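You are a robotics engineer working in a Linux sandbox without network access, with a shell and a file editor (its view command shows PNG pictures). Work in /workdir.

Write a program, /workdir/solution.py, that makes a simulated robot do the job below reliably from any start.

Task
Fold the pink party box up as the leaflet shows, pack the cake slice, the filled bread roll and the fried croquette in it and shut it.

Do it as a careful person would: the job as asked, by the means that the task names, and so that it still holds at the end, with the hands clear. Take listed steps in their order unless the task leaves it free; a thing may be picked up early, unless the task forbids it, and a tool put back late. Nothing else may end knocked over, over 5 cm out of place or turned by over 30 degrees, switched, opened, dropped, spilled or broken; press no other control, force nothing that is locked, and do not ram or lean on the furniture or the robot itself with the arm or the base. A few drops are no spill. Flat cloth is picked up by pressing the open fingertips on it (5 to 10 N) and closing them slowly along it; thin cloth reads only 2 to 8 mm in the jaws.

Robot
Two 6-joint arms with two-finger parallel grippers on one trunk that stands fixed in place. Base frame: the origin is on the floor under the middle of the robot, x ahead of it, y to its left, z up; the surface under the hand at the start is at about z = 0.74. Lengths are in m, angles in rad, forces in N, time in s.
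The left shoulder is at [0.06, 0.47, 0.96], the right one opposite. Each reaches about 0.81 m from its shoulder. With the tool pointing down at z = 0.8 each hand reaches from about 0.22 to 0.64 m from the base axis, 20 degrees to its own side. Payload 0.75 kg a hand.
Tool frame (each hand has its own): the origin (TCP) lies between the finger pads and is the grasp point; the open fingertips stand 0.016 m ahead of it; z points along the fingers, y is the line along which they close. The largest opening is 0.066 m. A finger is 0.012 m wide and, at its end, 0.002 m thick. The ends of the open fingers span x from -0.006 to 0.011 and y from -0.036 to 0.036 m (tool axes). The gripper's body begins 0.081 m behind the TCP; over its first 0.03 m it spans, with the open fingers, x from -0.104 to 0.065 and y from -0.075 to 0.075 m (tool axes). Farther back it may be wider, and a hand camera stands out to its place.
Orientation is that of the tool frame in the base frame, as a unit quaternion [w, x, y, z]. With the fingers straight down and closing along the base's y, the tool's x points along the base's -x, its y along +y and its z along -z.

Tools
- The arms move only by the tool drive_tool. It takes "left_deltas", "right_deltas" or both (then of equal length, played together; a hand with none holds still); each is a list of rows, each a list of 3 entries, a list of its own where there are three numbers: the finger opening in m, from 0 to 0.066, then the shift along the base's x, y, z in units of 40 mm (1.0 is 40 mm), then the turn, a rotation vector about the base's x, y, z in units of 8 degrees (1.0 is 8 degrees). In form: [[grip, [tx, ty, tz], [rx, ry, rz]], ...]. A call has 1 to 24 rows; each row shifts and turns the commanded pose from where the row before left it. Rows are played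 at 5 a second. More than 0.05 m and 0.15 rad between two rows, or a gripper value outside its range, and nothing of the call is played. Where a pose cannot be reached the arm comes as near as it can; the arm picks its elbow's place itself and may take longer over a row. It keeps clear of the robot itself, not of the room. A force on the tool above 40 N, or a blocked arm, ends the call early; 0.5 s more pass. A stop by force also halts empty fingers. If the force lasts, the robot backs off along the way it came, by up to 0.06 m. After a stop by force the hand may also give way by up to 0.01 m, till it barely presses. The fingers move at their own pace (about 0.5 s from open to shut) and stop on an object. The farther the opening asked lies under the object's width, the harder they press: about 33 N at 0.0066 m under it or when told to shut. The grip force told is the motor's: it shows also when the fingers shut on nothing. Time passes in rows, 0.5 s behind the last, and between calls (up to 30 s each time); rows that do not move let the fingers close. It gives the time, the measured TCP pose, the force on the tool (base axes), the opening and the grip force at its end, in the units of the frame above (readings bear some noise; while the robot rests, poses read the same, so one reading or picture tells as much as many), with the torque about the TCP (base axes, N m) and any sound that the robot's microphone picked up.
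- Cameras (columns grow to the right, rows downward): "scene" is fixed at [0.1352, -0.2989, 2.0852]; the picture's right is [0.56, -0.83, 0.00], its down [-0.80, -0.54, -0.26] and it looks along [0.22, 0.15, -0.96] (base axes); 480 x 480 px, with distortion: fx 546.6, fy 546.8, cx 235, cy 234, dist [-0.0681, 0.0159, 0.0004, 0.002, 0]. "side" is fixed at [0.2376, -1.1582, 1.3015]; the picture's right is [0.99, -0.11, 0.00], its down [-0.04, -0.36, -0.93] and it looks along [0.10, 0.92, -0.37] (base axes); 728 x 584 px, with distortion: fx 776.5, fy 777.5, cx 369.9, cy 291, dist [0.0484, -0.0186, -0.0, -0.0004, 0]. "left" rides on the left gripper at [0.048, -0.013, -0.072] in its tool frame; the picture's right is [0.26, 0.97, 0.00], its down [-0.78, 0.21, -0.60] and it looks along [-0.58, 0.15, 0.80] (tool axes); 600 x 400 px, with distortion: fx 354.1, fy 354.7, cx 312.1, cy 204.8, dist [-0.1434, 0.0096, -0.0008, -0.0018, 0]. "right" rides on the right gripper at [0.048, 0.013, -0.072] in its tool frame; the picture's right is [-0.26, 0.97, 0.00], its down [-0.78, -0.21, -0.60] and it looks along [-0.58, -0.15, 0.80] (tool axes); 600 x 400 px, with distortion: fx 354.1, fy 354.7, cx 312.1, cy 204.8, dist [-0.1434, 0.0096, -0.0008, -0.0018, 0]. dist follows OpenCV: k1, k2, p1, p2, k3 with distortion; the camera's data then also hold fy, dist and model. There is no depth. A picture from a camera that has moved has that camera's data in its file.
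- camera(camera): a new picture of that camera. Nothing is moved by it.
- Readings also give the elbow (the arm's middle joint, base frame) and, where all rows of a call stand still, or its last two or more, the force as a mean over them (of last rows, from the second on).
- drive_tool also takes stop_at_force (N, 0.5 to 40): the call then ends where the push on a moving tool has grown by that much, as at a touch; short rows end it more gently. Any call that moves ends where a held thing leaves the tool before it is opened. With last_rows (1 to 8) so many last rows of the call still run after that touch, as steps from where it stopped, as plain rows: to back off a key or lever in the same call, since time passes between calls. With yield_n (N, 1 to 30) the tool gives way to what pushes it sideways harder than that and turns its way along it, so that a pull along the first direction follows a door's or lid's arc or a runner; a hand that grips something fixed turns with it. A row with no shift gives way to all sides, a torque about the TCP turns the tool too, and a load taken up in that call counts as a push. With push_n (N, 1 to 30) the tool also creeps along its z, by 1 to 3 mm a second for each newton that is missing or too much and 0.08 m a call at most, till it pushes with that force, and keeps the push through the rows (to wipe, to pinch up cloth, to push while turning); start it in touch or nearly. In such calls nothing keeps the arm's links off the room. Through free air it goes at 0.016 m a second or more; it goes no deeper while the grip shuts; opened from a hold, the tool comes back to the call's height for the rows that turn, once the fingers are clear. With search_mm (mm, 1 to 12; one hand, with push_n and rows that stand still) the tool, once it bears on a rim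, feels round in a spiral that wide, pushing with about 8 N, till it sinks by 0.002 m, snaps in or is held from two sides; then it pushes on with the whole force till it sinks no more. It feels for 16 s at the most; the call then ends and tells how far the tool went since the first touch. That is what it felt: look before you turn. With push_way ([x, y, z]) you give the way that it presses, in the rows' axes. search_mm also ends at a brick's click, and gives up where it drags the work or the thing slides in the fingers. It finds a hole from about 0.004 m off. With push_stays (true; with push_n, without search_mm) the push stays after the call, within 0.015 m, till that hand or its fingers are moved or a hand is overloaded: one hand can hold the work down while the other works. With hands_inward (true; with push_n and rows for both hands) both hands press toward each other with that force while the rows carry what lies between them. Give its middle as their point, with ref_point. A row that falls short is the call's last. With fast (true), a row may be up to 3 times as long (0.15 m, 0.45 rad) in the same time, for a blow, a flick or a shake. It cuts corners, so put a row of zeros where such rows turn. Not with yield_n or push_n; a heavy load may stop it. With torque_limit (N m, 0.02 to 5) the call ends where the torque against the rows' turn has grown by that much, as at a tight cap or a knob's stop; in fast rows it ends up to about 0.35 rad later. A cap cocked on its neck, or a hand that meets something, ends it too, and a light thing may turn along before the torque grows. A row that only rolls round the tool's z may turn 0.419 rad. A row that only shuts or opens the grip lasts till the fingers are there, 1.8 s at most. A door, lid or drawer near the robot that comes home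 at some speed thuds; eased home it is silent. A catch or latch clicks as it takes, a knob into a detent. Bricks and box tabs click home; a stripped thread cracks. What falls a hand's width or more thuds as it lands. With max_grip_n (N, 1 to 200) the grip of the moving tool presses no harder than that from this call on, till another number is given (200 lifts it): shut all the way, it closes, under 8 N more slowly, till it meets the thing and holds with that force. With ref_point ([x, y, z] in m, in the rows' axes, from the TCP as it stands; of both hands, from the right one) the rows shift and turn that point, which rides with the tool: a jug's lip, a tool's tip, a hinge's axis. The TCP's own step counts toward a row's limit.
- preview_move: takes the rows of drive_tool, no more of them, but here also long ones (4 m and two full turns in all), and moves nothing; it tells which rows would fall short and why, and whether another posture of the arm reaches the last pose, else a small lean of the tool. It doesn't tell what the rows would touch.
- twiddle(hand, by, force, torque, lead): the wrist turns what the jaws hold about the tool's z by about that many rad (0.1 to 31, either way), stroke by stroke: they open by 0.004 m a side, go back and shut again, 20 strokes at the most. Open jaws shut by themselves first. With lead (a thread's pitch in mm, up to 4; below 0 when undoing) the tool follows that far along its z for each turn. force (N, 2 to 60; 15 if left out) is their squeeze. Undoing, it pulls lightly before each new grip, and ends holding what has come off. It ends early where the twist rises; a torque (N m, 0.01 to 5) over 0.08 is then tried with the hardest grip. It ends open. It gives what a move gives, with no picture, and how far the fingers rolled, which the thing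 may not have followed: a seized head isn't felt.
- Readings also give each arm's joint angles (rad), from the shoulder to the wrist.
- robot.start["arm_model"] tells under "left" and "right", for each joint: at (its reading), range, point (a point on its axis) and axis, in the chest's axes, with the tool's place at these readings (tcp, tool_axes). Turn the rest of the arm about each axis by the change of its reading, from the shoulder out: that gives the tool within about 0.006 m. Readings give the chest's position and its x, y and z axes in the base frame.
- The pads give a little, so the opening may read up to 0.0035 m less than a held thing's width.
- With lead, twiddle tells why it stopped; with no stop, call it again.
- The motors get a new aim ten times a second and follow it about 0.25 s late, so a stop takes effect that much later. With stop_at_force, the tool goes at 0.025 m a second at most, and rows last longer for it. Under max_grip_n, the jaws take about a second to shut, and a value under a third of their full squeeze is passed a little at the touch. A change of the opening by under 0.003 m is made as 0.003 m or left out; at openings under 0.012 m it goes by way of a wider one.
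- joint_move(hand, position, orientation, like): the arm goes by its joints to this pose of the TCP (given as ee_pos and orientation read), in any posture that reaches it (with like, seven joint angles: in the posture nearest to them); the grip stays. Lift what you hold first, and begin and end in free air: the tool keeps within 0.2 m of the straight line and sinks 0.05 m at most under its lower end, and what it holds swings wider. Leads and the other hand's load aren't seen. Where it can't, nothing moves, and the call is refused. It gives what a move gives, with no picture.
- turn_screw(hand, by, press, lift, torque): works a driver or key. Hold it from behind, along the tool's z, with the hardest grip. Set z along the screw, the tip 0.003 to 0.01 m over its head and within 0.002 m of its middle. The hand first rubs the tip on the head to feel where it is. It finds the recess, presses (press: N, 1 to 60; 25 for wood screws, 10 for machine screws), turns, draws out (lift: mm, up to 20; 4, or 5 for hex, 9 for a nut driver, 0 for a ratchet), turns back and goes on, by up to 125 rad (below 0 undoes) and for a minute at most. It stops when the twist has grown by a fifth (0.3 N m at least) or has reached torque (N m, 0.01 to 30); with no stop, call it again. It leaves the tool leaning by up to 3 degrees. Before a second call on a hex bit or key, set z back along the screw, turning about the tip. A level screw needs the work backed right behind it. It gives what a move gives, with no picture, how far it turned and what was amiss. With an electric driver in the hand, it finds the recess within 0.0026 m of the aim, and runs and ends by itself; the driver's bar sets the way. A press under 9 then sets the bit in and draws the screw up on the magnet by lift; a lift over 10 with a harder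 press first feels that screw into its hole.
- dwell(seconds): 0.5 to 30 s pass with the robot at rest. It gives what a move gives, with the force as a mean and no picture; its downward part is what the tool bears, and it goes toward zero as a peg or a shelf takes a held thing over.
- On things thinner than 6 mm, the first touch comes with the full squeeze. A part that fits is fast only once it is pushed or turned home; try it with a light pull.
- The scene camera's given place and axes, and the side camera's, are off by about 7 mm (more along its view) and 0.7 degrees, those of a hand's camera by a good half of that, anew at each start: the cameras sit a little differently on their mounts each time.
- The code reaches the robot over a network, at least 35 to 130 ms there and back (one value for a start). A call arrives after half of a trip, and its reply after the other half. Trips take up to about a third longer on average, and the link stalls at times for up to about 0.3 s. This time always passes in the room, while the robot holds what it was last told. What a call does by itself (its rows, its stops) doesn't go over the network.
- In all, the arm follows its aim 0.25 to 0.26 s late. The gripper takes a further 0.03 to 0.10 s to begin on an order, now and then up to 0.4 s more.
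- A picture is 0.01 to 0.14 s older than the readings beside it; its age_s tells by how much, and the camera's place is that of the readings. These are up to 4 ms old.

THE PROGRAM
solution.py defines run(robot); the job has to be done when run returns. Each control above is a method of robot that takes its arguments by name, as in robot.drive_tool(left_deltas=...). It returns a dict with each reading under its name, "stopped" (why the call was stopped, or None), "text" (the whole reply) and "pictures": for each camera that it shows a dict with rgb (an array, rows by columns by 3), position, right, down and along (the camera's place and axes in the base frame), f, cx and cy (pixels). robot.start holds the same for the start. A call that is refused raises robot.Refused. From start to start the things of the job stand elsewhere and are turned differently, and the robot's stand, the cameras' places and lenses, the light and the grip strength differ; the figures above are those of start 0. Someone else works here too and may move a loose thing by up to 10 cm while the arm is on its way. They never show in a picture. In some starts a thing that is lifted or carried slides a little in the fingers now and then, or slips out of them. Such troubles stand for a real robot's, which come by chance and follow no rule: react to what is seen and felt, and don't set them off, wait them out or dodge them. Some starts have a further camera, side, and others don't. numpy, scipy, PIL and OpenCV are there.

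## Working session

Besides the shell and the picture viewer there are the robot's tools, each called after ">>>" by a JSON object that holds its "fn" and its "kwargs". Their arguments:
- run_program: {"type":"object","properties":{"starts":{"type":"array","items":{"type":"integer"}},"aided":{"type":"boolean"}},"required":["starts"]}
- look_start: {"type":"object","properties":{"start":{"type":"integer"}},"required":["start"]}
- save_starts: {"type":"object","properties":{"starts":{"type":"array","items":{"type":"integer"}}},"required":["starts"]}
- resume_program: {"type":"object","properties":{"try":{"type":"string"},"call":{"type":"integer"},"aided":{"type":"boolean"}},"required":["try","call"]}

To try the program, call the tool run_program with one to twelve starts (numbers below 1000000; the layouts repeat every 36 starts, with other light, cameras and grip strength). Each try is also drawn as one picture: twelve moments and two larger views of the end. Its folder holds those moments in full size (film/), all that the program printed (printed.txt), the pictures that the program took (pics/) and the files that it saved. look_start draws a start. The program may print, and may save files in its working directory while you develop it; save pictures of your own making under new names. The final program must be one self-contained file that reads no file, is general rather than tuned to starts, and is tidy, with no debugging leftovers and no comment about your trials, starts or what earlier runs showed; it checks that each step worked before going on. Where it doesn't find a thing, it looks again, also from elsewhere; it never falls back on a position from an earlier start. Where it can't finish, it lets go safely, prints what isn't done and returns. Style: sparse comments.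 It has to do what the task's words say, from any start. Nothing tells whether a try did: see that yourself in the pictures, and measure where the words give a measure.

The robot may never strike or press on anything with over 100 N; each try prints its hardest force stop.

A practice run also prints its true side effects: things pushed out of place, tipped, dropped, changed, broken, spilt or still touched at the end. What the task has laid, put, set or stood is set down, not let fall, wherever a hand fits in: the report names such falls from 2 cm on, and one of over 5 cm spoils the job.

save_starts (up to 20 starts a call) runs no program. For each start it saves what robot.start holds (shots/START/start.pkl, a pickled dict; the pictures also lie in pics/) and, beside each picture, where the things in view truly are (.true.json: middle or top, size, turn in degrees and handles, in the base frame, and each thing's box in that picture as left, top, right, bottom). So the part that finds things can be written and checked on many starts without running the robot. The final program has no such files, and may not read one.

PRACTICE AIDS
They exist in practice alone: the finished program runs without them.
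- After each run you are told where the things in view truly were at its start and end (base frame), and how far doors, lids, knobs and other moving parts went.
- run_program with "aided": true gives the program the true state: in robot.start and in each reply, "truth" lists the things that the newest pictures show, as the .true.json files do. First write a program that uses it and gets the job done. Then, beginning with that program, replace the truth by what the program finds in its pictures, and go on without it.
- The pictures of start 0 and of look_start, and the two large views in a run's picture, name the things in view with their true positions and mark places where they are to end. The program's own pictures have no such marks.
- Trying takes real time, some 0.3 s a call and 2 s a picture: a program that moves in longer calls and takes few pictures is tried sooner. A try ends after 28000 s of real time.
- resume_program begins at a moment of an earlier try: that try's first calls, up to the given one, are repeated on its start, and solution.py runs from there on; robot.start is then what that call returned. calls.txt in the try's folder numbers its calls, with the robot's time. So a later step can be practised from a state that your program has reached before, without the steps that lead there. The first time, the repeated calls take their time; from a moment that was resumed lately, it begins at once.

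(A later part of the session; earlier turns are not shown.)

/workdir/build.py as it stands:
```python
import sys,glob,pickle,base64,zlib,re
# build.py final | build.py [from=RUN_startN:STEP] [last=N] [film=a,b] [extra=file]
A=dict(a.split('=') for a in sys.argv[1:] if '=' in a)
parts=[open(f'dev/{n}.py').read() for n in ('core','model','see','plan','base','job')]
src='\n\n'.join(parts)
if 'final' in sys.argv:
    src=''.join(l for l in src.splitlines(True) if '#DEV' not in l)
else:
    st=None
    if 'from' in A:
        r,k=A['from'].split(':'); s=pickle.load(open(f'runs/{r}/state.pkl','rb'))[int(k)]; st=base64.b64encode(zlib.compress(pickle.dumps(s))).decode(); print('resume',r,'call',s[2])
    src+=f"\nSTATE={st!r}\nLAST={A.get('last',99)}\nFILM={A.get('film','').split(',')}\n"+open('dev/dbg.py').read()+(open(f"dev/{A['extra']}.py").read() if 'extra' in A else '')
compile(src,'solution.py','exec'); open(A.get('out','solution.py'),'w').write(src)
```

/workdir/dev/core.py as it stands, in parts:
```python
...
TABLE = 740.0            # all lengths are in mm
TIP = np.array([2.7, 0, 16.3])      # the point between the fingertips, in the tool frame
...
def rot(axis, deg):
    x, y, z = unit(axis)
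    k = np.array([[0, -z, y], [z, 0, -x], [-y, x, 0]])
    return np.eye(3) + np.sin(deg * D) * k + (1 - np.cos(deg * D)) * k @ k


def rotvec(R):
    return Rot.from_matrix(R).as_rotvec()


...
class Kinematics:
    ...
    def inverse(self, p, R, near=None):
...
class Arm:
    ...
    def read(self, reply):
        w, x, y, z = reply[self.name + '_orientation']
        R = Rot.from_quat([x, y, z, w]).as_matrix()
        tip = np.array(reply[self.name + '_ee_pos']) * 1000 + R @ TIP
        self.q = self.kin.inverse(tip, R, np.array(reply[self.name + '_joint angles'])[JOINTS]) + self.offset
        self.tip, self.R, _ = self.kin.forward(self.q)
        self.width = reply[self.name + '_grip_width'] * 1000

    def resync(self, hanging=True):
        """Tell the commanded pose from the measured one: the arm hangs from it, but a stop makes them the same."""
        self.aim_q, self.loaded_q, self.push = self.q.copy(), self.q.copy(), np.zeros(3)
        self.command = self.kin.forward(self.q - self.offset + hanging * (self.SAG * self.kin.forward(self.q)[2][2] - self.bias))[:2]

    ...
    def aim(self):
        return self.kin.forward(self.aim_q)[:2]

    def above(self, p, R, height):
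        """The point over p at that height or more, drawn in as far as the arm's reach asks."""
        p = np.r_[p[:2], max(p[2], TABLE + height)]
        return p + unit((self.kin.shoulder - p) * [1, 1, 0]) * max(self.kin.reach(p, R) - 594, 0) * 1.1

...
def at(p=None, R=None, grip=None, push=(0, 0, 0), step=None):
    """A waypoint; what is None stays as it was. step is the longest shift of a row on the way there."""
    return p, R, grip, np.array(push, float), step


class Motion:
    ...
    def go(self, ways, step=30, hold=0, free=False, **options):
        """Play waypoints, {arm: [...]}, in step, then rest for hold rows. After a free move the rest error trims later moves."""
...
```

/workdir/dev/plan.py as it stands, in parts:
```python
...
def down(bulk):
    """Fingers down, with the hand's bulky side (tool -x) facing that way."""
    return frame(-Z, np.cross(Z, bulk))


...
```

```bash
cd /workdir && cat > dev/probe_sync.py <<'EOF'
def run(robot):
    m=Motion(robot,robot.start); L,Rr=m.arms
    def show(t):
        print(t,*[f"{a.name[0]} e={np.round(a.tip-a.aim()[0],1)} r={np.round(rotvec(a.R@a.aim()[1].T)/D,1)}" for a in m.arms])
    def tour():
        for k,b in enumerate((X,Y,-X)):
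            m.go({a:[at(np.array([400,(150+60*k)*a.side,TABLE+150]),down(rot(Z,-30*k*a.side)@X),40)] for a in m.arms}); show('  tour')
    tour()
    m.go({Rr:[at(np.array([420,-200,TABLE+30]),down(X),0)]})
    try: m.go({Rr:[at(np.array([420,-200,TABLE-70]),step=10)]})
    except Trouble as t: print(t)
    print('stopped at',Rr.tip,L.tip)
    m.go({a:[at(a.above(a.tip,a.R,120))] for a in m.arms}); show('up')
    tour()
    for a in m.arms:
        p,R=np.array([330,300*a.side,TABLE+200]),down(X); q=a.kin.inverse(p,R); x,y,z,w=Rot.from_matrix(R).as_quat()
        r=robot.joint_move(hand=a.name,position=list((p-R@TIP)/1000),orientation=[w,x,y,z],like=list(np.insert(q,2,0)))
        print(r['text'][-300:] if a is L else '')
        for b in m.arms: b.read(r)
        print('jm',a.name,np.round(a.tip-p,1),np.round(rotvec(a.R@R.T)/D,1),r['time'])
        a.resync(); a.command=p,R
    tour()
EOF
python3 build.py extra=probe_sync
```

```text
(no output)
```

>>> {"fn": "run_program", "kwargs": {"starts": [9], "aided": true}}

```text
start 9: the program ran to its end; ended at 24 s after 14 calls; force stops 1, the hardest at 53 N; side effects: none; picture: runs/074_start9/film.png
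truly, at the start (base frame, m): pink party box middle [0.465, 0.232, 0.741], turned 18.0 degrees; cake slice middle [0.613, -0.191, 0.754], turned 37.0 degrees; pink party box inside top [0.464, 0.234, 0.743], turned 18.0 degrees; filled bread roll middle [0.304, -0.179, 0.754], turned -117.0 degrees; fried croquette middle [0.613, -0.079, 0.75], turned 140.0 degrees; pink party box left side middle [0.36, 0.198, 0.741], turned to -0.0 degrees (shut 90.0, open 0.0); pink party box left front ear middle [0.388, 0.11, 0.741], turned to -0.0 degrees (shut 90.0, open 0.0); pink party box left back ear middle [0.331, 0.287, 0.741], turned to 0.0 degrees (shut 90.0, open 0.0); pink party box front wall middle [0.494, 0.141, 0.741], turned to -0.0 degrees (shut 90.0, open 0.0); pink party box wall top middle [0.504, 0.11, 0.741], turned to -0.0 degrees (shut 90.0, open 0.0); pink party box back wall middle [0.436, 0.323, 0.741], turned to -0.0 degrees (shut 90.0, open 0.0); pink party box inner wall middle [0.514, 0.08, 0.741], turned to -0.0 degrees (shut 90.0, open 0.0); pink party box right side middle [0.57, 0.266, 0.741], turned to -0.0 degrees (shut 90.0, open 0.0); pink party box left lid wing middle [0.313, 0.382, 0.741], turned to 0.0 degrees (shut 90.0, open 0.0); pink party box right front ear middle [0.598, 0.178, 0.741], turned to -0.0 degrees (shut 90.0, open 0.0); pink party box lid middle [0.408, 0.41, 0.741], turned to -0.0 degrees (shut 90.0, open 0.0)
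truly, at the end (base frame, m): pink party box middle [0.465, 0.232, 0.741], turned 18.0 degrees; cake slice middle [0.613, -0.191, 0.754], turned 37.0 degrees; pink party box inside top [0.464, 0.234, 0.743], turned 18.0 degrees; filled bread roll middle [0.304, -0.179, 0.754], turned -117.0 degrees; fried croquette middle [0.613, -0.079, 0.75], turned 140.0 degrees; pink party box back wall middle [0.436, 0.323, 0.741], turned to -0.0 degrees (shut 90.0, open 0.0); pink party box left back ear middle [0.331, 0.287, 0.741], turned to 0.0 degrees (shut 90.0, open 0.0); pink party box left side middle [0.36, 0.198, 0.741], turned to -0.0 degrees (shut 90.0, open 0.0); pink party box lid middle [0.408, 0.41, 0.741], turned to -0.0 degrees (shut 90.0, open 0.0); pink party box left lid wing middle [0.313, 0.382, 0.741], turned to 0.0 degrees (shut 90.0, open 0.0); pink party box front wall middle [0.494, 0.141, 0.741], turned to -0.0 degrees (shut 90.0, open 0.0); pink party box left front ear middle [0.388, 0.11, 0.741], turned to -0.0 degrees (shut 90.0, open 0.0); pink party box right back ear middle [0.542, 0.354, 0.741], turned to 0.0 degrees (shut 90.0, open 0.0); pink party box right side middle [0.57, 0.266, 0.741], turned to -0.0 degrees (shut 90.0, open 0.0); pink party box wall top middle [0.504, 0.11, 0.741], turned to -0.0 degrees (shut 90.0, open 0.0); pink party box right lid wing middle [0.501, 0.443, 0.741], turned to 0.0 degrees (shut 90.0, open 0.0)
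truly, parts that move: pink party box left side turns from 90 (shut) to 0 (open) degrees: -0 at the start, -0 to -0 on the way, -0 at the end; pink party box left front ear turns from 90 (shut) to 0 (open) degrees: -0 at the start, -0 to -0 on the way, -0 at the end; pink party box left back ear turns from 90 (shut) to 0 (open) degrees: 0 at the start, 0 to 0 on the way, 0 at the end; pink party box front wall turns from 90 (shut) to 0 (open) degrees: -0 at the start, -0 to -0 on the way, -0 at the end; pink party box wall top turns from 90 (shut) to 0 (open) degrees: -0 at the start, -0 to -0 on the way, -0 at the end; pink party box back wall turns from 90 (shut) to 0 (open) degrees: -0 at the start, -0 to -0 on the way, -0 at the end; pink party box inner wall turns from 90 (shut) to 0 (open) degrees: -0 at the start, -0 to -0 on the way, -0 at the end; pink party box right side turns from 90 (shut) to 0 (open) degrees: -0 at the start, -0 to -0 on the way, -0 at the end
  tour l e=[-0.6  1.5 -1.3] r=[0.5 0.6 0. ] r e=[ 0.4 -0.5 -1.5] r=[-0.2  0.1 -0. ]
  tour l e=[-1.5 -0.5 -1.6] r=[0.2 0.2 0.2] r e=[-0.9  0.5 -2.5] r=[-0.5  0.1 -0.1]
  tour l e=[-0.6 -2.2 -2. ] r=[ 0.3 -0.   0.3] r e=[-0.4  0.6 -2.8] r=[-0.2 -0.4 -0.1]
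stopped in row 7 (right hand): the force on the tool passed its limit at 53 N (the readings are from after the stop); the commanded pose is now the measured one
stopped at [ 421.8 -200.7  740.3] [398.9 268.5 887.6]
up l e=[ 0.5 -0.3  7.6] r=[-0.6 -1.  -0. ] r e=[3.6 4.5 9.6] r=[ 1.  -1.4  0. ]
  tour l e=[ 0.7  0.1 10.2] r=[ 0.5 -1.  -0.1] r e=[2.6 4.6 9.9] r=[ 0.9 -1.1  0.2]
  tour l e=[ 0.9 -1.2  8.7] r=[ 0.  -1.3 -0. ] r e=[2.2 5.3 8.4] r=[ 1.5 -0.6 -0.1]
  tour l e=[ 0.8 -0.4  8. ] r=[-0.7 -0.9  0.3] r e=[2.2 4.5 8.2] r=[ 1.6  0.4 -0.1]
9, 0.05, -0.03]
right_grip_width: 0.04
right_grip_force: 0.0
right_joint angles: [0.527, 0.229, 0.0, 1.77, 0.03, 1.134, -0.532]
right_elbow: [0.169, -0.407, 1.239]
chest position: [0.0002, 0.0, 0.96]
chest axes: [[1.0, 0.0, 0.0], [0.0, 1.0, 0.0], [0.0, 0.0, 1.0]]
stops so far: 1, the hardest at 53 N
jm left [ 0.7  1.6 -6.7] [ 0.7  1.  -0.1] 17.4

jm right [ 0.3 -1.2 -6.6] [-0.5  1.   0. ] 19.0
  tour l e=[-2.8  2.2  3. ] r=[-0.   0.3  0.1] r e=[-1.9 -1.6  2.2] r=[-0.2  0.2  0.2]
  tour l e=[-2.1  1.   2. ] r=[-0.  -0.1 -0. ] r e=[-1.8 -1.6  1.5] r=[-0.1 -0.3  0.1]
  tour l e=[-2.7  0.2  1.1] r=[ 0.3 -0.   0.1] r e=[-1.1 -1.2  1.1] r=[-0.1 -0.1 -0.1]
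```

```bash
cd /workdir; wc dev/*.py; cat dev/core.py; cat build.py
```

```text
   414   2847  23468 dev/base.py
    30     62   1422 dev/c1.py
   267   1636  12096 dev/core.py
   101    513   7741 dev/dbg.py
    22     41    956 dev/e1.py
    14     39    967 dev/e10.py
    12     41    690 dev/e11.py
    14     26    663 dev/e12.py
    29     92   2282 dev/e13.py
    10     37    818 dev/e14.py
    19     35    879 dev/e2.py
    22     45   1106 dev/e3.py
    23     66   1106 dev/e4.py
    20     33    950 dev/e5.py
    17     33    808 dev/e6.py
    13     36    609 dev/e7.py
    15    118   1056 dev/e8.py
    17     74   1000 dev/e9.py
   379   3053  21712 dev/job.py
    25     61   1151 dev/kin.py
    84    529   3849 dev/model.py
   271   2539  15508 dev/ops.py
   130    743   5442 dev/plan.py
    22     68   1160 dev/probe_sync.py
   324   2369  18069 dev/see.py
     3     40    255 dev/t.py
    70    271   3760 dev/x0.py
   118    394   6178 dev/x1.py
   131    614   8245 dev/x2.py
  2616  16455 143946 total
import copy
from contextlib import suppress
from functools import partial
from itertools import product

import cv2
import numpy as np
from scipy.spatial import ConvexHull
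from scipy.spatial.transform import Rotation as Rot

D = np.pi / 180
X, Y, Z = np.eye(3)
TABLE = 740.0            # all lengths are in mm
TIP = np.array([2.7, 0, 16.3])      # the point between the fingertips, in the tool frame
OPEN = 66.0


class Trouble(Exception):
    """A step went wrong in a way that another try may mend."""


def unit(v):
    v = np.asarray(v, float)
    return v / np.linalg.norm(v)


def rot(axis, deg):
    x, y, z = unit(axis)
    k = np.array([[0, -z, y], [z, 0, -x], [-y, x, 0]])
    return np.eye(3) + np.sin(deg * D) * k + (1 - np.cos(deg * D)) * k @ k


def rotvec(R):
    return Rot.from_matrix(R).as_rotvec()


def turn(v):
    return Rot.from_rotvec(v).as_matrix()


def frame(z, y):
    z = unit(z)
    y = unit(y - z * (y @ z))
    return np.column_stack([np.cross(y, z), y, z])


def sin(deg):
    return np.sin(deg * D)


def cos(deg):
    return np.cos(deg * D)


def wrap(deg):
    return (deg + 180) % 360 - 180


JOINTS = [0, 1, 3, 4, 5, 6]


class Kinematics:
    """Six joints to the point between the fingertips, and back."""

    def __init__(self, model, chest):
        self.at = np.array(model['at'])[JOINTS]
        self.range = np.array(model['range'])[JOINTS]
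        self.points = (np.array(model['point'])[JOINTS] + chest) * 1000
        self.axes = np.array([unit(a) for a in np.array(model['axis'])[JOINTS]])
        u, _, v = np.linalg.svd(np.array(model['tool_axes']).T)
        self.R = u @ v
        self.tip = (np.array(model['tcp']) + chest) * 1000 + self.R @ TIP
        self.shoulder, elbow, wrist = self.points[[1, 2, 4]]
        self.upper, self.fore = np.linalg.norm(elbow - self.shoulder), np.linalg.norm(wrist - elbow)
        self.hand = self.R.T @ (self.tip - wrist)
        self.angles = self.arm_angles(wrist)

    def forward(self, q):
        R, t, A, P = np.eye(3), np.zeros(3), [], []
        for axis, point, Ri in zip(self.axes, self.points, turn(self.axes * (q - self.at)[:, None])):
            A.append(R @ axis)
            P.append(R @ point + t)
            t, R = t + R @ (point - Ri @ point), R @ Ri
        p = R @ self.tip + t
        return p, R @ self.R, np.vstack([np.cross(A, p - np.array(P)).T, np.transpose(A)])

    def reach(self, p, R):
        return np.linalg.norm(p - R @ self.hand - self.shoulder)

    def arm_angles(self, wrist):
        d = wrist - self.shoulder
        a, b, c = self.upper, self.fore, min(np.linalg.norm(d), self.upper + self.fore - 1)
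        rise = np.arctan2(d[2], np.hypot(d[0], d[1])) + np.arccos((a * a + c * c - b * b) / (2 * a * c))
        return np.array([np.arctan2(d[1], d[0]) * self.axes[0, 2], -rise, -np.arccos((a * a + b * b - c * c) / (2 * a * b))])

    def inverse(self, p, R, near=None):
        q = self.at.copy()
        q[:3] += self.arm_angles(p - R @ self.hand) - self.angles
        q[3:] = 0
        _, R0, J = self.forward(q)
        roll, pitch, last = J[3:, 3:].T
        B = frame(roll, pitch)
        a, b, c = Rot.from_matrix(B.T @ R @ R0.T @ B).as_euler('ZYZ')
        options = [np.array([a, b, c]), np.array([a + np.pi, -b, c + np.pi])]
        goal = np.zeros(3) if near is None else near[3:]
        options = [goal + (o * [1, 1, np.sign(roll @ last)] - goal + np.pi) % (2 * np.pi) - np.pi for o in options]
        q[3:] = options[0] if near is None else min(options, key=lambda o: np.abs(o - goal).sum())
        for _ in range(2):
            p1, R1, J = self.forward(q)
            J[:3] /= 1000
            step = J.T @ np.linalg.solve(J @ J.T + 1e-5 * np.eye(6), np.r_[(p - p1) / 1000, rotvec(R @ R1.T)])
            q += np.clip(step, -0.02, 0.02)
        return q


class Arm:
    """Turns wanted fingertip poses and forces into rows, allowing for the joints' sag and friction."""
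    FRICTION = np.array([[1.8, 2, 8.3, 2.5, 2, 5], [0.006, 0.021, 0, 0, 0, 0]]) * 1e-3      # at no reach, and per mm
    SAG = np.array([0, 63, 0, 0, 40, 0]) * 1e-6
    STIFFNESS = np.array([97, 230, 300, 50, 160, 20]) * 1e3

    def __init__(self, start, name):
        self.name = name
        self.kin = Kinematics(start['arm_model'][name], np.array(start['chest position']))
        self.side = np.sign(self.kin.shoulder[1])
        self.offset, self.limits = np.zeros(6), self.kin.range.T       # offset: true joint angles less the read ones
        self.bias, self.slack, self.friction = np.zeros((3, 6))
        self.read(start)
        self.grip, self.holding = min(OPEN, self.width), False
        self.resync()

    def read(self, reply):
        w, x, y, z = reply[self.name + '_orientation']
        R = Rot.from_quat([x, y, z, w]).as_matrix()
        tip = np.array(reply[self.name + '_ee_pos']) * 1000 + R @ TIP
        self.q = self.kin.inverse(tip, R, np.array(reply[self.name + '_joint angles'])[JOINTS]) + self.offset
        self.tip, self.R, _ = self.kin.forward(self.q)
        self.width = reply[self.name + '_grip_width'] * 1000

    def resync(self, hanging=True):
        """Tell the commanded pose from the measured one: the arm hangs from it, but a stop makes them the same."""
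        self.aim_q, self.loaded_q, self.push = self.q.copy(), self.q.copy(), np.zeros(3)
        self.command = self.kin.forward(self.q - self.offset + hanging * (self.SAG * self.kin.forward(self.q)[2][2] - self.bias))[:2]

    def correct(self, offset):
        change, self.offset = offset - self.offset, offset.copy()
        self.limits = self.kin.range.T + [np.maximum(offset, 0), np.minimum(offset, 0)]
        self.q, self.aim_q, self.loaded_q = self.q + change, self.aim_q + change, self.loaded_q + change
        self.tip, self.R, _ = self.kin.forward(self.q)

    def learn(self):
        """At rest in free air, the error that is left trims later moves."""
        if np.linalg.norm(self.tip - self.aim()[0]) > 20:
            self.resync()
        change = (self.q - self.aim_q) * [0.85, 0.6, 0.55, 0.8, 0.6, 0.75]
        self.bias, self.aim_q, self.loaded_q = self.bias + change, self.aim_q + change, self.loaded_q + change

    def aim(self):
        return self.kin.forward(self.aim_q)[:2]

    def above(self, p, R, height):
        """The point over p at that height or more, drawn in as far as the arm's reach asks."""
        p = np.r_[p[:2], max(p[2], TABLE + height)]
        return p + unit((self.kin.shoulder - p) * [1, 1, 0]) * max(self.kin.reach(p, R) - 594, 0) * 1.1

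    def upright(self, p, R, rest, near):
        """The joints at the rest pose, with the hand stood up from this pose without a spin."""
        q, tilt = self.kin.inverse(p, R, near), np.cross(R[:, 2], -Z)
        for t in (0.25, 0.5, 0.75, 1):
            q = self.kin.inverse(p + (rest - p) * t, turn(tilt / np.sinc(np.arccos(min(-R[2, 2], 1)) / np.pi) * t) @ R, q)
        return np.clip(q, self.limits[0] + 0.3, self.limits[1] - 0.3)

    def row(self, p, R, grip, push):
        q = np.clip(self.kin.inverse(p, R, self.aim_q), self.limits[0] + 0.03, self.limits[1] - 0.03)
        J = self.kin.forward(q)[2]
        loaded = q + push @ J[:3] / self.STIFFNESS
        self.slack = np.clip(self.slack + (loaded - self.loaded_q) / 0.002, -1, 1)
        self.aim_q, self.loaded_q, self.grip, self.push = q, loaded, grip, push
        self.friction = [1, abs(J[2, 1])] @ self.FRICTION
        p1, R1, _ = self.kin.forward(loaded + self.SAG * J[2] - self.bias - self.offset + self.friction * self.slack)
        p0, R0 = self.command
        shift, spin = p1 - p0 - (R1 - R0) @ TIP, rotvec(R1 @ R0.T)
        k = max(1, np.linalg.norm(shift) / 49.5, np.linalg.norm(spin) / 0.149)
        R1 = turn(spin / k) @ R0
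        self.command = p0 + shift / k + (R1 - R0) @ TIP, R1
        return [float(np.clip(grip, 0, OPEN)) / 1000, list(shift / k / 40), list(spin / k / (8 * D))]


def at(p=None, R=None, grip=None, push=(0, 0, 0), step=None):
    """A waypoint; what is None stays as it was. step is the longest shift of a row on the way there."""
    return p, R, grip, np.array(push, float), step


class Motion:
    def __init__(self, robot, start):
        self.robot, self.clicks = robot, 0
        self.arms = self.left, self.right = Arm(start, 'left'), Arm(start, 'right')

    def go(self, ways, step=30, hold=0, free=False, **options):
        """Play waypoints, {arm: [...]}, in step, then rest for hold rows. After a free move the rest error trims later moves."""
        now = {a: (*a.aim(), a.grip, a.push) for a in ways}
        rows = {a: [] for a in ways}
        for i in range(max(map(len, ways.values()))):
            goal, n = dict(now), 1
            for a, way in ways.items():
                if i < len(way):
                    p, R, _, push = now[a]
                    *goal[a], longest = [old if new is None else new for new, old in zip(way[i], (*now[a], step))]
                    n = max(n, np.linalg.norm(goal[a][0] - p) / longest, np.linalg.norm(rotvec(goal[a][1] @ R.T)) / (7.5 * D),
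                            np.linalg.norm(goal[a][3] - push) / 5)
            n = int(np.ceil(n - 1e-3))
            for a in ways:
                (p, R, grip, push), (p1, R1, grip1, push1) = now[a], goal[a]
                spin = rotvec(R1 @ R.T)
                rows[a] += [a.row(p + (p1 - p) * t, turn(spin * t) @ R, grip + (grip1 - grip) * t, push + (push1 - push) * t)
                            for t in np.arange(1, n + 1) / n]
            now = goal
        for a in ways:
            rows[a] += [[rows[a][-1][0], [0, 0, 0], [0, 0, 0]]] * hold
        for part in np.array_split(np.arange(len(rows[a])), -(-len(rows[a]) // 24)):
            self.drive({a: rows[a][part[0]:part[-1] + 1] for a in ways}, **options)
        for a in ways if free else ():
            a.learn()

    def drive(self, rows, **options):
        try:
            reply = self.robot.drive_tool(**{a.name + '_deltas': rows[a] for a in rows}, **options)
            for a in self.arms:
                a.read(reply)
        except self.robot.Refused as refusal:
            reply = {'stopped': None, 'text': f'out of reach: {refusal}'}
        self.clicks += reply['text'].count('click')
        if reply['stopped'] or 'out of reach' in reply['text']:
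            for a in self.arms if reply['stopped'] else rows:
                a.resync(not reply['stopped'])
            raise Trouble(reply['stopped'] or 'a pose is out of reach')

    def shut(self, arm, force):
        arm.holding = True
        self.go({arm: [at(grip=0)]}, hold=7, max_grip_n=force)

    def open(self, arm, grip):
        self.go({arm: [at(grip=grip)]}, hold=3, max_grip_n=200)
        arm.holding = False

    def let_go(self):
        """Open the hands that hold something, and draw both back along their fingers."""
        for arm in self.arms:
            if arm.holding or 2 < arm.width < 22:
                self.open(arm, min(arm.width + 22, OPEN))
        back = {arm: arm.tip - arm.R[:, 2] * min(TABLE + 90 - arm.tip[2], 70) for arm in self.arms if arm.tip[2] < TABLE + 85}
        if back:
            self.go({arm: [at(arm.tip, arm.R), at(arm.above(p, arm.R, 0))] for arm, p in back.items()}, step=20)

    def travel(self, goals, height):
        """Free move, {arm: (p, R, grip)}: up to that height, by way of the arm's upright rest pose, and down to p."""
        ways, spins = {}, {}
        for a, (p, R, grip) in goals.items():
            rest = np.array([370, 225 * a.side, TABLE + max(height, 120)])
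            p0, R0 = a.aim()
            spins[a] = a.upright(p0, R0, rest, a.aim_q), a.upright(p, R, rest, None)
            ways[a] = ([at(a.above(p0, R0, height), step=25), at(rest, a.kin.forward(spins[a][0])[1])],
                       [at(a.above(p, R, height), R, grip), at(p, step=25)])
        n = 1 + int(max(abs(q1 - q0).max() for q0, q1 in spins.values()) / 1.5)
        for a, (q0, q1) in spins.items():
            ways[a] = ways[a][0] + [at(R=a.kin.forward(q)[1]) for q in np.linspace(q0, q1, n + 1)[1:]] + ways[a][1]
        self.go(ways, step=40, free=True)
import sys,glob,pickle,base64,zlib,re
# build.py final | build.py [from=RUN_startN:STEP] [last=N] [film=a,b] [extra=file]
A=dict(a.split('=') for a in sys.argv[1:] if '=' in a)
parts=[open(f'dev/{n}.py').read() for n in ('core','model','see','plan','base','job')]
src='\n\n'.join(parts)
if 'final' in sys.argv:
    src=''.join(l for l in src.splitlines(True) if '#DEV' not in l)
else:
    st=None
    if 'from' in A:
        r,k=A['from'].split(':'); s=pickle.load(open(f'runs/{r}/state.pkl','rb'))[int(k)]; st=base64.b64encode(zlib.compress(pickle.dumps(s))).decode(); print('resume',r,'call',s[2])
    src+=f"\nSTATE={st!r}\nLAST={A.get('last',99)}\nFILM={A.get('film','').split(',')}\n"+open('dev/dbg.py').read()+(open(f"dev/{A['extra']}.py").read() if 'extra' in A else '')
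compile(src,'solution.py','exec'); open(A.get('out','solution.py'),'w').write(src)
```

```bash
cd /workdir; cat dev/base.py
```

```text
class Bench(Motion):
    """Keeps track of the box and the foods, and moves them about the table."""
    SPOTS = {'base': [(0, 15), (0, -30)], 'back': [(0, 90)], 'lid': [(0, 165), (0, 230)], 'front': [(0, -100)], 'inner': [(0, -165)],
             ('side', 1): [(105, 0)], ('side', -1): [(-105, 0)]}

    def __init__(self, robot, start):
        super().__init__(robot, start)
        self.estimate, self.table, self.white, self.seen = Estimate(), None, {}, {}
        self.outcomes, self.attempt, self.locked = [{}], 0, False

    @property
    def box(self):
        return self.estimate.box

    @property
    def angles(self):
        return self.estimate.angles

    @property
    def foods(self):
        """Where they were last seen; those in the box go with it."""
        return {kind: food.carried(box, self.box) if food.inside(box) else food for kind, (food, box) in self.seen.items()}

    def raised(self):
        return [name for name, (R, _) in panel_frames(self.angles).items() if R[2, 2] < 0.99]

    def things(self, box, but=()):
        """Points on the raised panels and on the foods, were the box in that pose."""
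        now = self.box
        foods = [now.carried(box, f.points) if f.inside(now) else f.points for f in self.foods.values() if f.kind not in but]
        return np.vstack([panel_points(box, self.angles, [name for name in self.raised() if name not in but]), *foods])

    def move(self, goals):
        top = max(panel_points(self.box, {**self.angles, **angles}, PANELS)[:, 2].max() for angles in self.outcomes)
        self.travel(goals, max(top - TABLE + 28, 90))

    def parked(self, arm, y=480):
        return np.array([300, y * arm.side, TABLE + 200]), down(X), OPEN

    def picture(self, arm=None):
        name = arm.name if arm else 'scene'
        picture = self.estimate.place(Picture(self.robot.camera(camera=name)['pictures'][name], arm))
        if name not in self.white:
            self.white[name] = picture.table_colour()
        picture.balance(self.white[name])
        return picture

    def explain(self, pictures, shift):
        """Fit the likeliest outcome of the last step to the pictures. Gives how many rim samples agree and how many don't."""
        fits = []
        for angles in self.outcomes:
            estimate = copy.deepcopy(self.estimate)
            estimate.loosen(Estimate.BOX, (shift, shift, shift / 3))
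            estimate.loosen(np.r_[Estimate.OFFSET['left'], Estimate.OFFSET['right']], 0.04 * D)
            estimate.loosen(Estimate.FOLDS, np.where(np.abs(estimate.x[Estimate.FOLDS]) > 5, shift / 5, 0))
            estimate.fold(angles)
            agree, differ = np.sum([estimate.fit(picture) for picture in pictures], 0)
            fits.append((agree / 15 - differ - 12 * bool(fits), agree, differ, estimate))
        _, agree, differ, estimate = max(fits, key=lambda fit: fit[0])
        self.fits = fits  #DEV
        if agree > 3 * differ:
            self.estimate, self.outcomes = estimate, [{}]
            for arm in self.arms:
                arm.correct(estimate.x[Estimate.OFFSET[arm.name]])
        return agree, differ

    def views(self, arm, target, height):
        """The poses from which the arm's camera sees the target between the fingers."""
        options = []
        for bulk in range(0, 360, 30):
            for way, deg in [(0, 0)] + [(way, deg) for way in range(0, 360, 45) for deg in (17, 34)]:
                R = lean(heading(way), deg) @ down(heading(bulk))
                ray = R @ (-sin(22), 0, cos(22))
                p = target + ray * (height - 88 * R[2, 2]) / ray[2] - R @ (45, 0, -88)
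                if p[0] > 270 and p[1] * arm.side > -200:
                    options.append(Option(arm, [(p, R, OPEN)], bulk=heading(bulk)).rate(self.table, [np.zeros((0, 3))]))
        return [o for o in options if o.margin > 14]

    def lookout(self, arm, target):
        wanted = target + (-70, 190 * arm.side, 0)
        options = [o for o in self.views(arm, target, 220) if (o.p - target)[1] * arm.side > 130]
        if not options:
            return self.parked(arm)
        return min(options, key=lambda o: np.linalg.norm((o.p - wanted)[:2]) - 150 * o.bulk @ heading(-30 * arm.side)).poses[0]

    def find_box(self, picture, yaws):
        score, *pose = self.estimate.search(picture, yaws)
        if score > 0.4:
            self.estimate.put(Estimate.BOX, pose, (12, 12, 3))
            self.estimate.fit(picture)
        return score > 0.4

    def inspect(self, shift=5):
        """Look the box over with all cameras, and search for it if it isn't as expected."""
        self.let_go()
        expected = copy.deepcopy(self.estimate)
        for attempt in range(4):
            self.move({arm: self.lookout(arm, self.box(0, 40)) for arm in self.arms})
            pictures = [self.picture(), self.picture(self.left), self.picture(self.right)]
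            worked, (agree, differ) = self.outcomes[0], self.explain(pictures, shift)
            if agree > 3 * differ:
                for name in LEAVES:
                    if name in worked:
                        self.estimate.measure(pictures, name)
                return
            if attempt in (1, 2):
                self.move({arm: self.parked(arm, 400 + 60 * attempt) for arm in self.arms})
                pictures = [self.picture()]
            self.estimate = copy.deepcopy(expected)
            if attempt < 3:
                self.find_box(pictures[0], self.box.yaw + (np.arange(-45, 46, 3) if attempt < 2 else np.arange(0, 360, 4)))
        raise Trouble('the box is not found')

    def confirm(self, planned, *arms):
        """Check from where the hands are that the box still lies as planned, and refine its pose."""
        agree, differ = self.explain([self.picture(arm) for arm in arms], 4)
        if agree <= 3 * differ + 20:
            agree, differ = self.explain([self.picture()], 4)
        if 0 < differ >= agree / 3 or not self.box.near(planned, 14, 5):
            raise Trouble('the box has moved')

    def calibrate(self):
        """Look at the blank in postures far apart until the cameras' places on the hands are known."""
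        for arm, other in (self.arms, self.arms[::-1]):
            options = self.views(arm, self.box(0, 30), 110)
            joints, taken = np.array([arm.kin.inverse(o.p, o.R) * [1, 1, 1, 1, 1, 0.4] for o in options]), []
            while len(taken) < min(len(options) / 3, 7) and self.estimate.P.diagonal()[Estimate.CAMERA[arm.name][:3]].max() > 1.2:
                taken.append(np.linalg.norm(joints[:, None] - (joints[taken] if taken else joints.mean(0)), axis=2).min(1).argmax())
                self.move({arm: options[taken[-1]].poses[0], other: self.parked(other)})
                self.explain([self.picture(arm)], 0)

    def survey(self):
        """Find the blank, the table and the foods, and calibrate the arms and cameras on the blank."""
        self.estimate, self.table = Estimate(), None
        for y in (480, 600, 330):
            self.move({arm: self.parked(arm, y) for arm in self.arms})
            picture = self.picture()
            if self.find_box(picture, range(-180, 180, 4)):
                break
        else:
            raise Trouble('the blank is not found')
        self.table = Table(picture, self.estimate.silhouette(picture, self.estimate.x)[0])
        self.inspect(0)
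        self.calibrate()
        self.move({arm: self.parked(arm) for arm in self.arms})
        agree, differ = self.explain([self.picture()], 0)
        if agree <= 8 * differ:
            raise Trouble('the blank has moved')
        self.table = Table(picture, self.estimate.silhouette(picture, self.estimate.x)[0])
        self.find_foods()

    def find_foods(self):
        found, spots = {}, [(x, y) for y in (-250, -80, -380) for x in (350, 520)]
        for spot in [None, *spots]:
            if spot:
                options = self.views(self.right, np.r_[spot, TABLE], 200)
                self.move({self.left: self.parked(self.left), self.right: max(options, key=lambda o: -o.R[2, 2]).poses[0]})
            else:
                self.move({arm: self.parked(arm, 560) for arm in self.arms})
            for picture in [self.picture()] + ([self.picture(self.right)] if spot else []):
                found = {**{f.kind: f for f in find_foods(picture, self.table)}, **found}
            if len(found.keys() | {f.kind for f in self.foods.values() if f.inside(self.box)}) == len(Food.SIZES):
                self.seen.update({kind: (food, self.box) for kind, food in found.items()})
                return
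        raise Trouble('not found: ' + ', '.join(kind for kind in Food.SIZES if kind not in found))

    def approach(self, options, planned):
        """Bring the hands to just over their first poses, checking on the way that the box is still there."""
        height = max(max(o.p[2] for o in options) - TABLE + 30, self.things(planned)[:, 2].max(initial=0) - TABLE + 28, 90)
        goals = {o.arm: (o.arm.above(o.p, o.R, height), o.R, o.grip) for o in options}
        self.move({arm: goals.get(arm) or self.parked(arm) for arm in self.arms})
        self.confirm(planned, *goals)
        self.go({o.arm: [at(planned.carried(self.box, o.p) + Z * 15)] for o in options}, step=25, free=True)

    def press(self, spots, force):
        self.go({arm: [at(p + Z * 5, step=6), at(p - Z, push=-Z * 3, step=3)] for arm, p in spots.items()})
        if any(arm.tip[2] > p[2] + 7 for arm, p in spots.items()):
            raise Trouble('something is in the way of the fingers')
        self.go({arm: [at(arm.tip, push=-Z * force)] for arm in spots})

    def footing(self, box):
        """The margin that the box leaves to the table's edge, the leaflet and the foods beside it."""
        points = panel_points(box, self.angles, PANELS)
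        beside = [f.gap(points) - 8 for f in self.foods.values() if not f.inside(self.box)]
        return min(box(*MIDDLE)[0] - self.table.near - 22, self.table.room(points), *beside)

    def draggers(self, box, goal):
        """Rated ways for a hand to press on the flat card and go along with it to that pose."""
        half, options = box.towards(goal, 0.5), []
        things = [self.things(box), self.things(goal)]
        spots = [(*spot, 3) for name, spots in self.SPOTS.items() if name not in self.raised() for spot in spots]
        for arm, spot, deg, bulk in product(self.arms, spots, (6, 20, 34), (0, 70, -70)):
            way = home(arm, half(*spot))
            R = lean(heading(way), deg) @ down(-heading(way + bulk))
            poses = [(b(*spot), b.R @ half.R.T @ R, 0) for b in (box, goal)]
            options.append(Option(arm, poses, deg / 10 + abs(bulk) / 30 + np.linalg.norm(spot - MIDDLE) / 60, spot=np.array(spot),
                                  margin=min(p[0] for p, _, _ in poses) - self.table.near, shared=1, graze=9).rate(self.table, things))
        return options

    def pinches(self, *boxes):
        """Ways to take an upright side between the pads, with the box in each of these poses."""
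        sides, height = [s for s in (1, -1) if self.angles['side', s] > 70], 44 if self.locked else 32
        return [Option(arm, [(box(s * 84, y, height), lean(box.y, tilt) @ down(box.y * bulk), 48) for box in boxes],
                       abs(y) / 10 + abs(tilt) / 10, side=s)
                for s, arm, y, tilt, bulk in product(sides, self.arms, (0, -20, 20), range(-36, 37, 12), (-1, 1))]

    def pinch(self, option, planned):
        """Take a side; this also stands it upright, while the box slides to suit the fingers."""
        self.go({option.arm: [at(planned.carried(self.box, option.p) - self.box.x * 2.5 * option.side, step=8)]})
        self.shut(option.arm, 20)
        if not 0.7 < option.arm.width < 7:
            raise Trouble('the side is not held')
        self.estimate.fold({('side', option.side): 90}, 2)

    def pull(self, option, goal):
        box, arm = self.box, option.arm
        self.approach([option], box)
        self.pinch(option, box)
        start, p, R = self.box, arm.tip, arm.R
        self.estimate.put(Estimate.BOX, np.r_[goal.c[:2], goal.yaw], (8, 8, 3))
        self.go({arm: [at(start.carried(b, p), b.R @ start.R.T @ R) for b in (start.towards(goal, 0.5), goal)]}, step=12)

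    def slide(self, hands, goal):
        box = self.box
        self.approach(hands, box)
        path = [self.box.towards(goal, t) for t in np.linspace(0, 1, 5)]
        self.press({o.arm: path[0](*o.spot) for o in hands}, 7)
        self.estimate.put(Estimate.BOX, np.r_[goal.c[:2], goal.yaw], (12, 12, 4 if len(hands) == 2 else 10))
        ways = {o.arm: [at(np.r_[b(*o.spot)[:2], o.arm.tip[2]], b.R @ box.R.T @ o.R, step=10,
                           push=5 * unit(b(*o.spot) - a(*o.spot) + 1e-6) - Z * 7) for a, b in zip(path, path[1:])] for o in hands}
        self.go({o.arm: ways[o.arm] + [at(push=-Z * 7), at(), at(goal(*o.spot) + Z * 20, step=10)] for o in hands})

    def mover(self, box, goal, least=0):
        """A way to move the box between these poses: by a side, or flat under the fingertips, where it takes both hands to turn it."""
        def apart(a, b):
            return (a.arm is self.left and np.linalg.norm(a.spot - b.spot) >= 135
                    and min((p[0] - q[0])[1] for p, q in zip(a.poses, b.poses)) > 90)

        for o in ranked(o.rate(self.table, [self.things(box), self.things(goal)]) for o in self.pinches(box, goal))[:1]:
            if o.margin > least + 3:
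                self.note('drag', goal, o.margin, [o])  #DEV
                return partial(self.pull, o, goal)
        options = self.draggers(box, goal)
        margin, *hands = choose(options, options, apart, lambda o: o)
        if margin > least:
            self.note('drag', goal, margin, hands)  #DEV
            return partial(self.slide, hands, goal)
        for o in ranked(options) if goal.yaw == box.yaw else ():
            if np.linalg.norm(o.spot - MIDDLE) < 120 and o.margin > least:
                self.note('drag', goal, o.margin, [o])  #DEV
                return partial(self.slide, [o], goal)

    def clearance(self, box, goal):
        """How far the card stays from the leaflet and from the robot's column on its way between these poses."""
        points = np.vstack([panel_points(box.towards(goal, t), self.angles, PANELS) for t in (0.3, 0.6, 1)])
        return min(self.table.room(points), np.hypot(*points.T[:2]).min() - COLUMN)

    def turning_place(self, spin):
        """Where there is both room and reach to turn the box by that much."""
        turns = [[centred(np.array([x, y, TABLE]), self.box.yaw + a) for a in (0, spin)]
                 for x in range(400, 299, -10) for y in range(60, 161, 20)]
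        turns.sort(key=lambda t: np.linalg.norm(t[0](*MIDDLE)[:2] - (400, 80)) / 10 - min(self.clearance(*t), 10))
        return next((t for t in turns[:20] if self.mover(*t)), turns[0])

    def drag(self, goal):
        """Move the box towards that pose; a wide turn is made in parts."""
        box = self.box
        spin = wrap(goal.yaw - box.yaw)
        if abs(spin) > 55:
            start, end = self.turning_place(45 * np.sign(spin))
            goal = end if box.near(start, 45, 1) else start
        elif self.clearance(box, goal) < -8:
            goal = centred(goal(*MIDDLE), box.yaw)
        half, level = box.towards(goal, 0.5), centred(goal(*MIDDLE), box.yaw)
        for part, least in [(goal, 0), (half, 0)] + [(level, 0)] * (not box.near(level, 15, 1)) + [(half, -8)]:
            move = self.mover(box, part, least)
            if move:
                move()
                return self.inspect(0)
        raise Trouble('the box is out of reach')

    def plan(self, box, step, least):
        """step(box) gives the worker's and the holder's options, the worked panels, and angles that these pass through."""
        if self.footing(box) <= least:
            return -np.inf, None, None
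        workers, holders, worked, states = step(box)
        riders = [name for name in states[-1] if name not in worked]
        things, now = self.things(box, worked + riders), panel_points(box, self.angles, worked + riders)
        last = np.vstack([things, panel_points(box, {**self.angles, **states[-1]}, riders)])
        swept = np.vstack([things] + [panel_points(box, {**self.angles, **angles}, worked + riders) for angles in states])
        margin, worker, holder = choose([o.rate(self.table, [things, things, last], now, least) for o in workers], holders,
                                        lambda a, b: a.line == b.line, lambda o: o.rate(self.table, [swept], now, least), least)
        return min(margin, self.footing(box)), worker, holder

    def best_pose(self, step, usual):
        """The pose nearest to the usual one that leaves a step a good margin, or else the best one; and that margin."""
        best, goal = -15, usual
        changes = sorted(np.mgrid[-60:61:20, -40:41:40, -10:11:10].reshape(3, -1).T, key=lambda d: np.linalg.norm(d * (1, 1, 3)))
        for scale, enough in ((1, 10), (0.4, 5)):
            x, y, yaw = *goal.c[:2], goal.yaw
            for change in changes:
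                if best >= enough:
                    break
                pose = Pose(*((x, y, yaw) + change * scale))
                margin = self.plan(pose, step, best + 1)[0]
                if margin > best + 1:
                    best, goal = margin, pose
        self.note('goal', goal, best, [])  #DEV
        return goal, best

    def arrange(self, step, usual):
        """Drag the box to where a step can be done, at or near its usual pose; gives the hands' options there."""
        goal, wanted = None, 4
        for _ in range(14):
            margin, *hands = self.plan(self.box, step, wanted) if self.box.near(usual, 110, 19) else [-np.inf]
            if margin > wanted:
                self.note('plan', self.box, margin, hands)  #DEV
                return hands
            if goal:
                wanted -= 2 * (self.box.near(goal, 20, 8) and wanted > -6)
                self.drag(goal)
            else:
                goal, best = self.best_pose(step, usual)
                if best < -8:
                    break
                wanted = min(wanted, best - 3)
        raise Trouble('no place is found for the next step')

    def engage(self, step, usual, force=20):
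        """Hold the box down with one hand and bring the other to its place; gives that one's option."""
        worker, holder = self.arrange(step, usual)
        planned = self.box
        self.approach([worker, holder], planned)
        if holder.grip:
            self.pinch(holder, planned)
        else:
            self.press({holder.arm: planned.carried(self.box, holder.p)}, force)
        self.confirm(planned, worker.arm)
        return worker

    def grasps(self, food, askew):
        """Ways to take a food: the fingertips' place, the hand's orientation, the width between the pads and a cost."""
        ways = {'cake slice': [(90, 42, 0), (0, 54, 6)], 'croquette': [(90, 24, 0), (60, 28, 8), (120, 28, 8), (0, 58, 14)],
                'bread roll': [(a, 51, 0) for a in range(0, 180, 30)]}[food.kind]
        for angle, width, cost in ways:
            for flip in (0, 180) if askew or not cost else ():
                closing = rot(Z, angle + flip) @ food.axis
                for tilt in (0, 12, -12, 24, -24, 33, -33, 40, -40):
                    R = rot(closing, tilt) @ frame(-Z, closing)
                    p = food.centre + Z * food.height / 2 + R[:, 2] * (food.height / 2 - food.height / 4 - 3 * sin(abs(tilt))) / cos(tilt)
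                    yield p, R, width, cost + abs(tilt) / 8 + max(-(R @ (-sin(22), 0, cos(22)))[2] * -20 + 15, 0)

    def transfers(self, food, places, height, askew):
        """Rated ways to take the food to one of these places: a Food, the floor's height, the hand's lean and a cost."""
        things, options = self.things(self.box, [food.kind]), []
        for (p, R, width, cost), (place, floor, tilt, extra) in product(self.grasps(food, askew), places):
            spin = tilt @ frame(Z, place.axis) @ frame(Z, R[:, 0] * [1, 1, 0] if food.kind == 'bread roll' else food.axis).T
            p1, angle = place.centre + spin @ (p - food.centre) + Z * floor, rotvec(spin)
            poses = [(p, R, min(width + 20, OPEN)), ((p + p1) / 2 + Z * height, turn(angle / 2) @ R, width),
                     (p1, spin @ R, min(width + 7, OPEN))]
            option = Option(self.right, poses, cost + extra + np.linalg.norm(angle), width=width, height=height, up=tilt[:, 2],
                            margin=min(jaw_gap(things, *pose) for pose in poses[::2]))
            option.place = place  #DEV
            options.append(option.rate(self.table, [things], least=-2))
        return ranked(options)

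    def spot(self, kind, near):
        """Look for a food near that point with the right hand's camera."""
        found = [f for f in find_foods(self.picture(self.right), self.table, near[:2], (70, 70), 1) if f.kind == kind]
        if not found:
            raise Trouble(f'the {kind} is not where it should be')
        self.seen[kind] = min(found, key=lambda f: np.linalg.norm(f.centre - near)), self.box

    def sight(self, kind, transfers):
        """Hover over a food until the way chosen to move it still suits what the hand's camera shows."""
        planned = None
        for _ in range(4):
            ways = transfers(self.foods[kind])
            if not ways:
                raise Trouble(f'no way is found to move the {kind}')
            for o in ways if planned else ():
                if o.merit > ways[0].merit - 8 and np.linalg.norm(o.p - planned.p) < 25 and np.trace(o.R @ planned.R.T) > 2.8:
                    return o
            planned = ways[0]
            self.move({self.right: (planned.p + planned.R @ (12, 0, -75), planned.R, OPEN), self.left: self.lookout(self.left, self.box(0, 60))})
            self.spot(kind, planned.p)
        raise Trouble(f'the {kind} keeps moving')

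    def carry(self, kind, transfers, before_placing=lambda p: p):
        """Take a food to another place with the right hand, or put it back if that can't be done."""
        arm, o = self.right, self.sight(kind, transfers)
        self.note('carry', o.place, o.margin, [o])  #DEV
        (p, R, grip), _, (p1, R1, grip1) = o.poses
        self.go({arm: [at(p - R[:, 2] * 35, R, grip)]}, step=20, free=True)
        self.go({arm: [at(p, step=8)]})
        self.shut(arm, 4)
        held, rise = arm.width, o.up * o.height / o.up[2]
        if not o.width - 14 < held < o.width + 2:
            raise Trouble(f'the {kind} is not held well')
        try:
            self.go({arm: [at(p + Z * o.height, step=12), at(p1 + rise + Z * 5, R1)]}, step=20, free=True)
            p1 = before_placing(p1)
            self.go({arm: [at(p1 + rise - o.up * 5, step=5)]}, free=True)
        except Trouble:
            if arm.width > held - 7:
                self.go({arm: [at(p + Z * o.height, R, step=20), at(p + Z * 2, step=8)]})
            raise
        if arm.width < held - 7:
            raise Trouble(f'the {kind} has slipped')
        self.go({arm: [at(p1 + o.up * min(o.height - 6, 15), step=10), at(p1, step=4)]})
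        self.open(arm, grip1)
        self.go({arm: [at(p1 + R1 @ (0, 0, -30), step=10), at(p1 + R1 @ (0, 0, -75) + Z * 10),
                       at(p1 + R1 @ (12, 0, -75) + Z * 10, grip=OPEN)]})
        self.spot(kind, p1)
```

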